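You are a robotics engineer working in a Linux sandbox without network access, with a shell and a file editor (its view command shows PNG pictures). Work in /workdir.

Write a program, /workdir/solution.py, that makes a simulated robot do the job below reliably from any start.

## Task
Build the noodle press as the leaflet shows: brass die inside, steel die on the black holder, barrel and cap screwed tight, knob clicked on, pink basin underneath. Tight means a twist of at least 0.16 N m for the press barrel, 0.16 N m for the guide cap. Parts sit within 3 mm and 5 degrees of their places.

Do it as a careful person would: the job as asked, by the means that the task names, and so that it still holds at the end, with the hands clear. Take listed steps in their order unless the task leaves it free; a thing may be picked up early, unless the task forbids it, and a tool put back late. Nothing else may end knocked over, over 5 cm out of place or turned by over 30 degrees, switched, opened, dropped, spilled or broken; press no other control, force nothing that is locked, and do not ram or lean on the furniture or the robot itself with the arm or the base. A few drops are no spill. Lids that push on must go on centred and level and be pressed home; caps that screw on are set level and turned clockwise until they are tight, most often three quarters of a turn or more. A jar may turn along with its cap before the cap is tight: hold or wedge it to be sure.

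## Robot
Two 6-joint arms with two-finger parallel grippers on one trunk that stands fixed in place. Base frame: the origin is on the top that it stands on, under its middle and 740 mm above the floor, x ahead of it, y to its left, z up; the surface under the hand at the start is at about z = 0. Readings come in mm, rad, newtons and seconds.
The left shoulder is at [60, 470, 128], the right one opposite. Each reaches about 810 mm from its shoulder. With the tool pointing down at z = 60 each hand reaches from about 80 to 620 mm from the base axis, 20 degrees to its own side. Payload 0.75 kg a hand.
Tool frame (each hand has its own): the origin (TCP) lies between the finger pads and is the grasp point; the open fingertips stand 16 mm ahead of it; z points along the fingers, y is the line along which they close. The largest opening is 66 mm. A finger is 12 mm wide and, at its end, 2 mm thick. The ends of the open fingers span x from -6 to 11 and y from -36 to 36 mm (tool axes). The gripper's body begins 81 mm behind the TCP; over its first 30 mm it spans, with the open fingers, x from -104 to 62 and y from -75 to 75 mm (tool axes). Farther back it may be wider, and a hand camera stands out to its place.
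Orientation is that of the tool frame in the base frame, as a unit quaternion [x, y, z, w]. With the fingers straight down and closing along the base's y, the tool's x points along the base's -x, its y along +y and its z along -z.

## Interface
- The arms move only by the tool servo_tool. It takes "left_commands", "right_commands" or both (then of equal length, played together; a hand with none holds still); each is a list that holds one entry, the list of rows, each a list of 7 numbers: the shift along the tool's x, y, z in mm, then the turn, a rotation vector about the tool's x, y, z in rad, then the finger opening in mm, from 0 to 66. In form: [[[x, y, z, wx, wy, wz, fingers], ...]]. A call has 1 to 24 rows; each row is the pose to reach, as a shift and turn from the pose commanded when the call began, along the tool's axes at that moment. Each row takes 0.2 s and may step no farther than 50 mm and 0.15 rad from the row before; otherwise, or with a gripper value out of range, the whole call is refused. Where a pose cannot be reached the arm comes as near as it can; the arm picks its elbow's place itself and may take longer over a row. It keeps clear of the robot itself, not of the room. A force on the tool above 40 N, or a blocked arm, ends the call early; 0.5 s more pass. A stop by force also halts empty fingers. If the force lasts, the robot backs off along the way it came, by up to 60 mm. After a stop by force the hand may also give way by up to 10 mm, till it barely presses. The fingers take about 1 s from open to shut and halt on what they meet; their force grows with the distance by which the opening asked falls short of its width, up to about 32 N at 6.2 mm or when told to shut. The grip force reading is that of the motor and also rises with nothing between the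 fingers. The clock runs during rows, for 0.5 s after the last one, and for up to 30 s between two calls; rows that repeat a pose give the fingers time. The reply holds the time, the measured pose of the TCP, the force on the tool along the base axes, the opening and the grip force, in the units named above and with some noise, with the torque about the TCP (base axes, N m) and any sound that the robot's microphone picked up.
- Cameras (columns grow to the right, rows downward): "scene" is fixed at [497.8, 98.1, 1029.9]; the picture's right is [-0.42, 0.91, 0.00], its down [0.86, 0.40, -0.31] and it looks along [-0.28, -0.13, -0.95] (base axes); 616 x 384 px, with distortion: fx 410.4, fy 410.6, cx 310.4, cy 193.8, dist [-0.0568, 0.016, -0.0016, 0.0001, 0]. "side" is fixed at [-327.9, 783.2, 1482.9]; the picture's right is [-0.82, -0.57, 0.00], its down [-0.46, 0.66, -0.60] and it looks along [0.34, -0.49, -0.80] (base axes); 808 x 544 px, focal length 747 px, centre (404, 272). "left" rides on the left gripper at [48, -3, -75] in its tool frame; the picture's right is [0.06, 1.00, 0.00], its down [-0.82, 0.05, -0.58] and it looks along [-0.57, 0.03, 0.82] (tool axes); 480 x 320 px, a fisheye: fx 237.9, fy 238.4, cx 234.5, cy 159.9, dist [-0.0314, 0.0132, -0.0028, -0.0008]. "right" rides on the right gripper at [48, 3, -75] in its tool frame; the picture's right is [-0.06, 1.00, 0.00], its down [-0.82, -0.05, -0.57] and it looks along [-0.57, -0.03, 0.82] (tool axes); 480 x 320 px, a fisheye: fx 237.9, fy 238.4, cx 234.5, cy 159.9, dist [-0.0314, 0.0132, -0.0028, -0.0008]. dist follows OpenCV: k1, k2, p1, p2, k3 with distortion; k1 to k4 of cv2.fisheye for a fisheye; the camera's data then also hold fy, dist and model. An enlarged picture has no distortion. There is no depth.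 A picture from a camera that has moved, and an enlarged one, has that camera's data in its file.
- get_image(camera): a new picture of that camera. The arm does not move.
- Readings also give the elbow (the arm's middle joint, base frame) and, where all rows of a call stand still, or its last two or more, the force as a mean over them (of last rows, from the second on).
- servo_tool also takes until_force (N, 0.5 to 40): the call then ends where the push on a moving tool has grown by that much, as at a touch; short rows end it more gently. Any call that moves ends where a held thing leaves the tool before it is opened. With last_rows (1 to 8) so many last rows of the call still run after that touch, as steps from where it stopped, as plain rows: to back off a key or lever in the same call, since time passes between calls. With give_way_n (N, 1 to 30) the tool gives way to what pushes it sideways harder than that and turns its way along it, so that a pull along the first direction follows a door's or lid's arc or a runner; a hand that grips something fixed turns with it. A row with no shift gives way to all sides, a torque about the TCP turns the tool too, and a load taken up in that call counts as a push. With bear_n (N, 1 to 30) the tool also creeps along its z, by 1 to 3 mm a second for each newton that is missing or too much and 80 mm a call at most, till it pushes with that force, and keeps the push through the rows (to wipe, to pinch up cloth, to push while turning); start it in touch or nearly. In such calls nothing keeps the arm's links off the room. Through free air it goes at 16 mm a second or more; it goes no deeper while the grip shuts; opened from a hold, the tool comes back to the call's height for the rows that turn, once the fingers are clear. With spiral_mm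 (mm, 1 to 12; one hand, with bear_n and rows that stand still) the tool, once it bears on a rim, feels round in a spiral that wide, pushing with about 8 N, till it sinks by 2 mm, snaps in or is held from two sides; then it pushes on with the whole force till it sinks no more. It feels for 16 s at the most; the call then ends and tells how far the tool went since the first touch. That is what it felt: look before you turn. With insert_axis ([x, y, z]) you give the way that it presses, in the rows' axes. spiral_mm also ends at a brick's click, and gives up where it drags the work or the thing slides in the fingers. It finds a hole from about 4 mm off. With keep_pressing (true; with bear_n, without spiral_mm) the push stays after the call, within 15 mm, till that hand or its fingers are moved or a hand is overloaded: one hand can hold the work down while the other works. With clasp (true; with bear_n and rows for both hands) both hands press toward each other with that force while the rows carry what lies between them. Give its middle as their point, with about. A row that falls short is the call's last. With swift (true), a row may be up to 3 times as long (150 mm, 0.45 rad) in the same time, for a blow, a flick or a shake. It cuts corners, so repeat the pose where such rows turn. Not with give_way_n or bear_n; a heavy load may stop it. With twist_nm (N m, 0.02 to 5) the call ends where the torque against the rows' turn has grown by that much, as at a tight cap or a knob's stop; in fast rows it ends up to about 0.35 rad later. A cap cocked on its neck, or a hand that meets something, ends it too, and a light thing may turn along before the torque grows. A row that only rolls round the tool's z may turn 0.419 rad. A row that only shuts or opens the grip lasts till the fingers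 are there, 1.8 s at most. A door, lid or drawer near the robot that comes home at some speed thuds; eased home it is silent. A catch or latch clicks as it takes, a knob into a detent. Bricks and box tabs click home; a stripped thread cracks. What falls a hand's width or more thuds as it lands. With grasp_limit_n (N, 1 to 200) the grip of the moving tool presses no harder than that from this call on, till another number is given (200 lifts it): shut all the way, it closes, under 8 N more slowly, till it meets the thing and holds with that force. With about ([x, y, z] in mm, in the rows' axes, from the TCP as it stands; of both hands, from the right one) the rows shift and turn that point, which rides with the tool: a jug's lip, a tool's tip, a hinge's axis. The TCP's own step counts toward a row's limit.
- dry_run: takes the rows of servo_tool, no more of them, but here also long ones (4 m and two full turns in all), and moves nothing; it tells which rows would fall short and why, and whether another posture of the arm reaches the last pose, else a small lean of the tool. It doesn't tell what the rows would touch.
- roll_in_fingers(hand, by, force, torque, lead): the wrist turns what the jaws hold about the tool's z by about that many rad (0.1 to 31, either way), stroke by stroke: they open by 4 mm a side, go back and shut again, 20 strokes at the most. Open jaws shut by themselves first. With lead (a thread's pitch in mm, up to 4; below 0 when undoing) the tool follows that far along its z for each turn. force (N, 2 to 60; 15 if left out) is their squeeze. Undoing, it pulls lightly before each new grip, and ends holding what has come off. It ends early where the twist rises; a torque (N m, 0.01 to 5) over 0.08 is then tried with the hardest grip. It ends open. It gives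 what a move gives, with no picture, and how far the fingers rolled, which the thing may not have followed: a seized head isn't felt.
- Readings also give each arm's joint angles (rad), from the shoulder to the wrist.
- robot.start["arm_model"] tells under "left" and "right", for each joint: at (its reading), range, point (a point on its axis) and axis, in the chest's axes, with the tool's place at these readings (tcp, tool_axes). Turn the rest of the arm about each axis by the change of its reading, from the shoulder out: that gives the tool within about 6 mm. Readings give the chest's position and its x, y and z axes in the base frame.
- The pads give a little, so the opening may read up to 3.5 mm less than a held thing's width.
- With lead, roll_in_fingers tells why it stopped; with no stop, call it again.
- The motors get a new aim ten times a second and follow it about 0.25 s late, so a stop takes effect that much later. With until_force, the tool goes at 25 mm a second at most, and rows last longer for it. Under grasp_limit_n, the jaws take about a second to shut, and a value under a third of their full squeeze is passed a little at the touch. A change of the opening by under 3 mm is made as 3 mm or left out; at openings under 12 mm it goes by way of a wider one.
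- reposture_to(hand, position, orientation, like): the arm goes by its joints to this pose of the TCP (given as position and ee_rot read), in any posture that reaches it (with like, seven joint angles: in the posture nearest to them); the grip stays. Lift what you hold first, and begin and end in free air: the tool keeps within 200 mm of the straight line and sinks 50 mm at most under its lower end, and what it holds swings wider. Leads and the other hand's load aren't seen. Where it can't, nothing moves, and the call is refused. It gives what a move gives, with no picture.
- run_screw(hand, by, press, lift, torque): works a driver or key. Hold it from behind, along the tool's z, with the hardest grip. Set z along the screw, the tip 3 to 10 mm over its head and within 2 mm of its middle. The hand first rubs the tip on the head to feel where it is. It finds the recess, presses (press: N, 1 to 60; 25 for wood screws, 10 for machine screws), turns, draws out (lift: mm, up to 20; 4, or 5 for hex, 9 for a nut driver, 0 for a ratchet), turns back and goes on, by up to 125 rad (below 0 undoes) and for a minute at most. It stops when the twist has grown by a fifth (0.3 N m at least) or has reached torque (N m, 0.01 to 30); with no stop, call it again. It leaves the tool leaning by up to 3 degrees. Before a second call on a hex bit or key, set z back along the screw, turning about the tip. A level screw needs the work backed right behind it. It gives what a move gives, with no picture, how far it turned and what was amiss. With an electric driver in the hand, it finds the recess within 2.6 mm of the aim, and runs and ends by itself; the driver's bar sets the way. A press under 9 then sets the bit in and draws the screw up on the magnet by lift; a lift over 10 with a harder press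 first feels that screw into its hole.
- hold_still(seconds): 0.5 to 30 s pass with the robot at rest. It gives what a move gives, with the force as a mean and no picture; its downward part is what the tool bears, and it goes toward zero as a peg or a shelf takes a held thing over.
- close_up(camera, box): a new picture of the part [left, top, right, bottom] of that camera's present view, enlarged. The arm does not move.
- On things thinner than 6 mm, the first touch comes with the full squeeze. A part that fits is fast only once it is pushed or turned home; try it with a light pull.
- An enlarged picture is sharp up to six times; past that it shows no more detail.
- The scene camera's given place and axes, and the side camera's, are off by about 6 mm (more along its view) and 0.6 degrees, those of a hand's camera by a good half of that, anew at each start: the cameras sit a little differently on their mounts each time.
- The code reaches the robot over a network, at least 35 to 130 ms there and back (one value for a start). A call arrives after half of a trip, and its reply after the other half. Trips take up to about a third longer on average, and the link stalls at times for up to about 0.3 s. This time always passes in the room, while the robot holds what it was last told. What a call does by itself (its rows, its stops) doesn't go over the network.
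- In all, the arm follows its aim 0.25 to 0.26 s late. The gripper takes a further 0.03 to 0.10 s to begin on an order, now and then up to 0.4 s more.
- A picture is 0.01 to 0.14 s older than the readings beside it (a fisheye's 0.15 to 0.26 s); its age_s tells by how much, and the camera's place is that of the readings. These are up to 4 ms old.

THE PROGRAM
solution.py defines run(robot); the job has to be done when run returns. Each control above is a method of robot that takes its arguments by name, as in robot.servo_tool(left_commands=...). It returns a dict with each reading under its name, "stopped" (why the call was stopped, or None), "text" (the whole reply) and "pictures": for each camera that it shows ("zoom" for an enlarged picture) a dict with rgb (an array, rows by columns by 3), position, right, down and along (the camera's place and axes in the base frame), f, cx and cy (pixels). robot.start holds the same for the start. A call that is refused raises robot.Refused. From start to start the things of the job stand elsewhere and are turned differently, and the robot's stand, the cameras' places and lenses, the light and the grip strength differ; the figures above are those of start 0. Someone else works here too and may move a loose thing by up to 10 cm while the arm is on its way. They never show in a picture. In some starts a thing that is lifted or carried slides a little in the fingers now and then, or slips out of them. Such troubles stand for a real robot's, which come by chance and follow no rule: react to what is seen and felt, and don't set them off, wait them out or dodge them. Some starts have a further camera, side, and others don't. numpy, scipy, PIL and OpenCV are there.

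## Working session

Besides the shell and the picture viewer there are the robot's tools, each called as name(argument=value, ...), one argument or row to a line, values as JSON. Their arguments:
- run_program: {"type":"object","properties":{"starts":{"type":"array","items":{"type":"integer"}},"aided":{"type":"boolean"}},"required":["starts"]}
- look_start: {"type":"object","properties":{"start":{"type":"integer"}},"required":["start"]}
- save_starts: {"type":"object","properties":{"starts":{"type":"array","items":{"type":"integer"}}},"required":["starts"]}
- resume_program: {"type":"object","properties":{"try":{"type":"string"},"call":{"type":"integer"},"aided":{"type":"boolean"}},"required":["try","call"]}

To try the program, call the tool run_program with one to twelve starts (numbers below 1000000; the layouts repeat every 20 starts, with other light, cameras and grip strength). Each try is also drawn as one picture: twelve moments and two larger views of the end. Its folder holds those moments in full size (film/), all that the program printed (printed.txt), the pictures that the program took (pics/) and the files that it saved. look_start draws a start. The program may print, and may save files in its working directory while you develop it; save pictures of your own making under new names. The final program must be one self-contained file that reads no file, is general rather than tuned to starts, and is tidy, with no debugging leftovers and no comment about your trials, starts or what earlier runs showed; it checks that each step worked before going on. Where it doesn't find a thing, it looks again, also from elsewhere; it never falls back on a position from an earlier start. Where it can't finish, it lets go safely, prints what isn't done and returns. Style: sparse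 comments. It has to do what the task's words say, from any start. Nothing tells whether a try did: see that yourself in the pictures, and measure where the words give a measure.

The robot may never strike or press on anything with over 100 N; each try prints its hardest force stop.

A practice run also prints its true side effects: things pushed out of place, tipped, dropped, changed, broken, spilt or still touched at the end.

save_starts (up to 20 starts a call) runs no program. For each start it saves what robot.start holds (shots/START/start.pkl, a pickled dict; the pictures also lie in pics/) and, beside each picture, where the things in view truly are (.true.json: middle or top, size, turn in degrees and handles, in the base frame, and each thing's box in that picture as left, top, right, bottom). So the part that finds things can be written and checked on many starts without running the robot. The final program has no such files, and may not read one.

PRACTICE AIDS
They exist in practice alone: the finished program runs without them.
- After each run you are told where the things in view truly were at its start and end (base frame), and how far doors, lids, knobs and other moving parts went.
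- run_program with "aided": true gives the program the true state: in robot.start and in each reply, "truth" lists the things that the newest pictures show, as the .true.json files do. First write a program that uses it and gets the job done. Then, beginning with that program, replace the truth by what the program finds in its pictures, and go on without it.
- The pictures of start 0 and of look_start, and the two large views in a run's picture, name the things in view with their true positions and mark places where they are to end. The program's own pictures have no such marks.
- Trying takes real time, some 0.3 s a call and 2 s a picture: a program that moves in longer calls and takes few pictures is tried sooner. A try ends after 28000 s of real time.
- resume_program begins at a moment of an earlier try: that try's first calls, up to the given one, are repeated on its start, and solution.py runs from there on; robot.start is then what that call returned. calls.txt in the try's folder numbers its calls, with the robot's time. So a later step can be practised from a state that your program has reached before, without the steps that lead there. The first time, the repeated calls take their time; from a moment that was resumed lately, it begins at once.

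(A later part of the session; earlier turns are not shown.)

run_program(
  starts=[504,505,506,507,508,509,510,511,514,516,517,518],
)

```text
start 504: the program ran to its end; ended at 737 s after 531 calls; force stops 0; side effects: none; picture: runs/075_start504/film.png
truly, at the start (base frame, mm): noodle basin middle [314.0, 367.0, 24.0], turned 6.0 degrees; fine die middle [516.0, -264.0, 8.0], turned 95.0 degrees; coarse die middle [365.0, -159.0, 8.0], turned -118.0 degrees; press plunger middle [212.0, -371.0, 63.0], turned 83.0 degrees; press barrel middle [205.0, 166.0, 27.0], turned -1.0 degrees; guide cap middle [368.0, -259.0, 11.0], turned -41.0 degrees; wooden knob middle [146.0, -261.0, 18.0], turned -63.0 degrees; leaflet middle [573.0, -4.0, 133.0], turned -93.0 degrees
truly, at the end (base frame, mm): noodle basin middle [316.0, 11.0, 28.0], turned -27.0 degrees; fine die middle [317.0, 10.0, 96.0], turned 90.0 degrees; coarse die middle [353.0, -98.0, 21.0], turned -81.0 degrees; press plunger middle [316.0, 9.0, 166.0], turned -117.0 degrees; press barrel middle [317.0, 10.0, 128.0], turned 50.0 degrees; guide cap middle [317.0, 10.0, 168.0], turned 140.0 degrees; wooden knob middle [316.0, 9.0, 230.0], turned -143.0 degrees
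The press is built.

start 505: the program ran to its end; ended at 755 s after 557 calls; force stops 0; side effects: none; picture: runs/075_start505/film.png
truly, at the start (base frame, mm): noodle basin middle [1.0, 266.0, 24.0], turned -147.0 degrees; fine die middle [173.0, -392.0, 8.0], turned -178.0 degrees; coarse die middle [107.0, -188.0, 8.0], turned 178.0 degrees; press plunger middle [350.0, -274.0, 63.0], turned -6.0 degrees; press barrel middle [300.0, 342.0, 27.0], turned 145.0 degrees; guide cap middle [217.0, -282.0, 11.0], turned 105.0 degrees; wooden knob middle [126.0, -314.0, 18.0], turned -72.0 degrees; leaflet middle [479.0, 91.0, 133.0], turned -90.0 degrees
truly, at the end (base frame, mm): noodle basin middle [216.0, 10.0, 28.0], turned -78.0 degrees; coarse die middle [253.0, -97.0, 21.0], turned 120.0 degrees; press plunger middle [218.0, 11.0, 166.0], turned 95.0 degrees; press barrel middle [217.0, 10.0, 128.0], turned 50.0 degrees; guide cap middle [217.0, 10.0, 168.0], turned 172.0 degrees; wooden knob middle [218.0, 11.0, 230.0], turned -121.0 degrees
Setback: the steel die is not where it should be
Setback: the cap slipped out of the fingers
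The press is built.

start 506: the program ran to its end; ended at 779 s after 555 calls; force stops 0; side effects: none; picture: runs/075_start506/film.png
truly, at the start (base frame, mm): noodle basin middle [226.0, 213.0, 24.0], turned 59.0 degrees; fine die middle [570.0, -356.0, 8.0], turned -123.0 degrees; coarse die middle [419.0, -193.0, 8.0], turned 26.0 degrees; press plunger middle [105.0, -122.0, 63.0], turned 72.0 degrees; press barrel middle [424.0, 185.0, 27.0], turned 96.0 degrees; guide cap middle [370.0, -308.0, 11.0], turned 167.0 degrees; wooden knob middle [379.0, -432.0, 18.0], turned -27.0 degrees; leaflet middle [610.0, -42.0, 133.0], turned -87.0 degrees
truly, at the end (base frame, mm): noodle basin middle [367.0, 10.0, 28.0], turned 67.0 degrees; fine die middle [367.0, 9.0, 96.0], turned 170.0 degrees; coarse die middle [402.0, -98.0, 21.0], turned 70.0 degrees; press plunger middle [367.0, 11.0, 166.0], turned -17.0 degrees; press barrel middle [367.0, 10.0, 128.0], turned 40.0 degrees; guide cap middle [367.0, 10.0, 168.0], turned -22.0 degrees; wooden knob middle [367.0, 11.0, 230.0], turned 64.0 degrees
The press is built.

start 507: the program ran to its end; ended at 751 s after 623 calls; force stops 0; side effects: none; picture: runs/075_start507/film.png
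truly, at the start (base frame, mm): noodle basin middle [124.0, 254.0, 24.0], turned -155.0 degrees; fine die middle [266.0, -282.0, 8.0], turned -153.0 degrees; coarse die middle [281.0, -207.0, 8.0], turned -124.0 degrees; press plunger middle [244.0, -424.0, 63.0], turned 75.0 degrees; press barrel middle [297.0, 237.0, 27.0], turned 83.0 degrees; guide cap middle [-27.0, -192.0, 11.0], turned -117.0 degrees; wooden knob middle [458.0, -292.0, 18.0], turned 67.0 degrees; leaflet middle [483.0, 33.0, 133.0], turned -91.0 degrees
truly, at the end (base frame, mm): noodle basin middle [218.0, 9.0, 28.0], turned -138.0 degrees; fine die middle [217.0, 10.0, 96.0], turned -60.0 degrees; coarse die middle [252.0, -99.0, 21.0], turned -59.0 degrees; press plunger middle [218.0, 11.0, 166.0], turned 145.0 degrees; press barrel middle [217.0, 10.0, 128.0], turned 11.0 degrees; guide cap middle [217.0, 10.0, 168.0], turned -135.0 degrees; wooden knob middle [218.0, 11.0, 230.0], turned 177.0 degrees
The press is built.

start 508: the program ran to its end; ended at 870 s after 648 calls; force stops 0; side effects: none; picture: runs/075_start508/film.png
truly, at the start (base frame, mm): noodle basin middle [174.0, 69.0, 24.0], turned 169.0 degrees; fine die middle [236.0, -198.0, 8.0], turned 80.0 degrees; coarse die middle [402.0, -275.0, 8.0], turned -23.0 degrees; press plunger middle [511.0, -259.0, 63.0], turned -11.0 degrees; press barrel middle [387.0, 205.0, 27.0], turned 139.0 degrees; guide cap middle [389.0, -184.0, 11.0], turned 20.0 degrees; wooden knob middle [620.0, -215.0, 18.0], turned 138.0 degrees; leaflet middle [625.0, 109.0, 133.0], turned -88.0 degrees
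truly, at the end (base frame, mm): noodle basin middle [367.0, 9.0, 28.0], turned -165.0 degrees; coarse die middle [402.0, -99.0, 21.0], turned 31.0 degrees; press plunger middle [367.0, 10.0, 166.0], turned 29.0 degrees; press barrel middle [367.0, 10.0, 128.0], turned 50.0 degrees; guide cap middle [367.0, 10.0, 168.0], turned 59.0 degrees; wooden knob middle [367.0, 10.0, 230.0], turned -179.0 degrees
Setback: the cap slipped out of the fingers
The press is built.

start 509: the program ran to its end; ended at 728 s after 541 calls; force stops 0; side effects: none; picture: runs/075_start509/film.png
truly, at the start (base frame, mm): noodle basin middle [205.0, 264.0, 24.0], turned -132.0 degrees; fine die middle [314.0, -407.0, 8.0], turned 92.0 degrees; coarse die middle [290.0, -319.0, 8.0], turned 160.0 degrees; press plunger middle [356.0, -263.0, 63.0], turned 83.0 degrees; press barrel middle [390.0, 123.0, 27.0], turned -86.0 degrees; guide cap middle [406.0, -388.0, 11.0], turned -45.0 degrees; wooden knob middle [14.0, -226.0, 18.0], turned -167.0 degrees; leaflet middle [584.0, 1.0, 133.0], turned -90.0 degrees
truly, at the end (base frame, mm): noodle basin middle [318.0, -40.0, 28.0], turned -138.0 degrees; coarse die middle [353.0, -148.0, 21.0], turned -100.0 degrees; press plunger middle [316.0, -41.0, 166.0], turned 114.0 degrees; press barrel middle [317.0, -40.0, 128.0], turned 49.0 degrees; guide cap middle [317.0, -40.0, 168.0], turned 5.0 degrees; wooden knob middle [316.0, -41.0, 230.0], turned 93.0 degrees
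The press is built.

start 510: the program ran to its end; ended at 726 s after 548 calls; force stops 0; side effects: none; picture: runs/075_start510/film.png
truly, at the start (base frame, mm): noodle basin middle [103.0, 213.0, 24.0], turned -13.0 degrees; fine die middle [254.0, -162.0, 8.0], turned -7.0 degrees; coarse die middle [362.0, -215.0, 8.0], turned -155.0 degrees; press plunger middle [329.0, -297.0, 63.0], turned 49.0 degrees; press barrel middle [302.0, 331.0, 27.0], turned -160.0 degrees; guide cap middle [173.0, -222.0, 11.0], turned 142.0 degrees; wooden knob middle [227.0, -350.0, 18.0], turned 125.0 degrees; leaflet middle [481.0, 60.0, 133.0], turned -90.0 degrees
truly, at the end (base frame, mm): noodle basin middle [217.0, 60.0, 28.0], turned 83.0 degrees; fine die middle [218.0, 61.0, 96.0], turned 70.0 degrees; coarse die middle [252.0, -47.0, 21.0], turned -150.0 degrees; press plunger middle [218.0, 60.0, 166.0], turned 125.0 degrees; press barrel middle [217.0, 60.0, 128.0], turned 49.0 degrees; guide cap middle [217.0, 60.0, 168.0], turned 62.0 degrees; wooden knob middle [218.0, 60.0, 230.0], turned 103.0 degrees
Setback: the basin is not where it should be
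The press is built.

start 511: the program ran to its end; ended at 733 s after 535 calls; force stops 0; side effects: none; picture: runs/075_start511/film.png
truly, at the start (base frame, mm): noodle basin middle [125.0, 164.0, 24.0], turned -48.0 degrees; fine die middle [251.0, -144.0, 8.0], turned -72.0 degrees; coarse die middle [77.0, -129.0, 8.0], turned 152.0 degrees; press plunger middle [199.0, -238.0, 63.0], turned 178.0 degrees; press barrel middle [396.0, 190.0, 27.0], turned -49.0 degrees; guide cap middle [492.0, -213.0, 11.0], turned 20.0 degrees; wooden knob middle [287.0, -279.0, 18.0], turned 0.0 degrees; leaflet middle [578.0, 59.0, 133.0], turned -91.0 degrees
truly, at the end (base frame, mm): noodle basin middle [317.0, 60.0, 28.0], turned -11.0 degrees; coarse die middle [353.0, -47.0, 21.0], turned 70.0 degrees; press plunger middle [318.0, 59.0, 166.0], turned -170.0 degrees; press barrel middle [317.0, 60.0, 128.0], turned 70.0 degrees; guide cap middle [317.0, 60.0, 168.0], turned -10.0 degrees; wooden knob middle [318.0, 59.0, 230.0], turned -73.0 degrees
Setback: the knob is not where it should be
The press is built.

start 514: the program ran to its end; ended at 788 s after 591 calls; force stops 0; side effects: none; picture: runs/075_start514/film.png
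truly, at the start (base frame, mm): noodle basin middle [227.0, 203.0, 24.0], turned 167.0 degrees; fine die middle [169.0, -135.0, 8.0], turned -157.0 degrees; coarse die middle [242.0, -331.0, 8.0], turned -80.0 degrees; press plunger middle [73.0, -218.0, 63.0], turned -85.0 degrees; press barrel middle [350.0, 347.0, 27.0], turned -22.0 degrees; guide cap middle [327.0, -220.0, 11.0], turned 21.0 degrees; wooden knob middle [355.0, -352.0, 18.0], turned 176.0 degrees; leaflet middle [561.0, 1.0, 133.0], turned -87.0 degrees
truly, at the end (base frame, mm): noodle basin middle [318.0, 60.0, 28.0], turned 169.0 degrees; coarse die middle [353.0, -48.0, 21.0], turned -28.0 degrees; press plunger middle [318.0, 61.0, 166.0], turned -128.0 degrees; press barrel middle [317.0, 60.0, 128.0], turned 103.0 degrees; guide cap middle [317.0, 60.0, 168.0], turned -108.0 degrees; wooden knob middle [318.0, 61.0, 230.0], turned 12.0 degrees
Setback: the barrel slipped out of the fingers
The press is built.

start 516: the program ran to its end; ended at 661 s after 517 calls; force stops 0; side effects: none; picture: runs/075_start516/film.png
truly, at the start (base frame, mm): noodle basin middle [172.0, 161.0, 24.0], turned -28.0 degrees; fine die middle [289.0, -358.0, 8.0], turned 155.0 degrees; coarse die middle [140.0, -156.0, 8.0], turned 152.0 degrees; press plunger middle [126.0, -297.0, 63.0], turned 73.0 degrees; press barrel middle [365.0, 278.0, 27.0], turned 88.0 degrees; guide cap middle [343.0, -222.0, 11.0], turned 24.0 degrees; wooden knob middle [219.0, -243.0, 18.0], turned -8.0 degrees; leaflet middle [513.0, -29.0, 133.0], turned -88.0 degrees
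truly, at the end (base frame, mm): noodle basin middle [267.0, 9.0, 28.0], turned -9.0 degrees; fine die middle [267.0, 10.0, 96.0], turned -109.0 degrees; coarse die middle [302.0, -97.0, 21.0], turned 90.0 degrees; press plunger middle [267.0, 10.0, 166.0], turned 12.0 degrees; press barrel middle [267.0, 10.0, 128.0], turned 10.0 degrees; guide cap middle [267.0, 10.0, 168.0], turned 175.0 degrees; wooden knob middle [267.0, 10.0, 230.0], turned 10.0 degrees
The press is built.

start 517: the program ran to its end; ended at 756 s after 575 calls; force stops 0; side effects: none; picture: runs/075_start517/film.png
truly, at the start (base frame, mm): noodle basin middle [113.0, 184.0, 24.0], turned -47.0 degrees; fine die middle [424.0, -176.0, 8.0], turned 42.0 degrees; coarse die middle [304.0, -361.0, 8.0], turned 133.0 degrees; press plunger middle [488.0, -277.0, 63.0], turned 30.0 degrees; press barrel middle [346.0, 255.0, 27.0], turned -91.0 degrees; guide cap middle [299.0, -177.0, 11.0], turned 2.0 degrees; wooden knob middle [146.0, -130.0, 18.0], turned 122.0 degrees; leaflet middle [581.0, 42.0, 133.0], turned -91.0 degrees
truly, at the end (base frame, mm): noodle basin middle [318.0, 60.0, 28.0], turned -9.0 degrees; coarse die middle [352.0, -49.0, 21.0], turned -158.0 degrees; press plunger middle [317.0, 59.0, 166.0], turned 110.0 degrees; press barrel middle [317.0, 60.0, 128.0], turned 60.0 degrees; guide cap middle [317.0, 60.0, 168.0], turned -108.0 degrees; wooden knob middle [317.0, 59.0, 230.0], turned 30.0 degrees
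The press is built.

start 518: the program ran to its end; ended at 870 s after 701 calls; force stops 0; side effects: none; picture: runs/075_start518/film.png
truly, at the start (base frame, mm): noodle basin middle [44.0, 263.0, 24.0], turned 27.0 degrees; fine die middle [114.0, -103.0, 8.0], turned -86.0 degrees; coarse die middle [27.0, -122.0, 8.0], turned -170.0 degrees; press plunger middle [275.0, -178.0, 63.0], turned 42.0 degrees; press barrel middle [256.0, 228.0, 27.0], turned 105.0 degrees; guide cap middle [228.0, -371.0, 11.0], turned -125.0 degrees; wooden knob middle [50.0, -252.0, 18.0], turned 44.0 degrees; leaflet middle [432.0, 110.0, 133.0], turned -90.0 degrees
truly, at the end (base frame, mm): noodle basin middle [167.0, 60.0, 28.0], turned 41.0 degrees; fine die middle [168.0, 60.0, 96.0], turned -50.0 degrees; coarse die middle [203.0, -47.0, 21.0], turned 167.0 degrees; press plunger middle [167.0, 60.0, 166.0], turned 130.0 degrees; press barrel middle [167.0, 60.0, 128.0], turned -121.0 degrees; guide cap middle [167.0, 60.0, 168.0], turned 140.0 degrees; wooden knob middle [167.0, 60.0, 230.0], turned 19.0 degrees; leaflet middle [432.0, 110.0, 133.0], turned -90.0 degrees
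Setback: the basin is not where it should be
Setback: the barrel slipped out of the fingers
The press is built.
```

```bash
cd /workdir && cmp solution.py runs/075_start518/solution.py && cmp solution.py runs/071_start460/solution.py && echo "same file as tried"
python - <<'EOF'
import glob,re,collections
import numpy as np
net=[]
for f in sorted(glob.glob('runs/07[034]_*/log.txt')):
    free=[];t=None
    for l in open(f):
        w=l.split()
        if len(w)>5 and w[1]=='stroke' and w[-1]=='None': free.append(float(w[5]))
        elif len(w)>2 and w[1]=='tighten': t=float(w[2])
        elif len(w)>2 and w[1]=='screwed':
            if w[2]=='True' and free: net.append((round(t-max(free),2),t,max(free),f[5:17]))
            free=[]
net.sort(); print(len(net),net[:5],net[-1])
c=collections.Counter(); tries=collections.defaultdict(set)
for f in sorted(glob.glob('runs/07[125]_*/printed.txt')):
    for l in open(f):
        if l.startswith('Setback'):
            k=next(k for k in ('slipped out','slid in','not where','caught','') if k in l); c[k]+=1; tries[k].add(f)
print(c,{k:len(v) for k,v in tries.items()},len(set().union(*tries.values())),len(glob.glob('runs/07[125]_*/printed.txt')))
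EOF
```

```text
same file as tried
38 [(0.32, 0.46, 0.14, '074_start493'), (0.34, 0.49, 0.15, '074_start487'), (0.35, 0.83, 0.48, '074_start486'), (0.39, 0.6, 0.21, '074_start495'), (0.4, 0.56, 0.16, '074_start491')] (0.84, 1.0, 0.16, '074_start488')
Counter({'slipped out': 11, 'not where': 8, 'slid in': 3, 'caught': 1}) {'not where': 8, 'slipped out': 8, 'slid in': 3, 'caught': 1} 15 36
```

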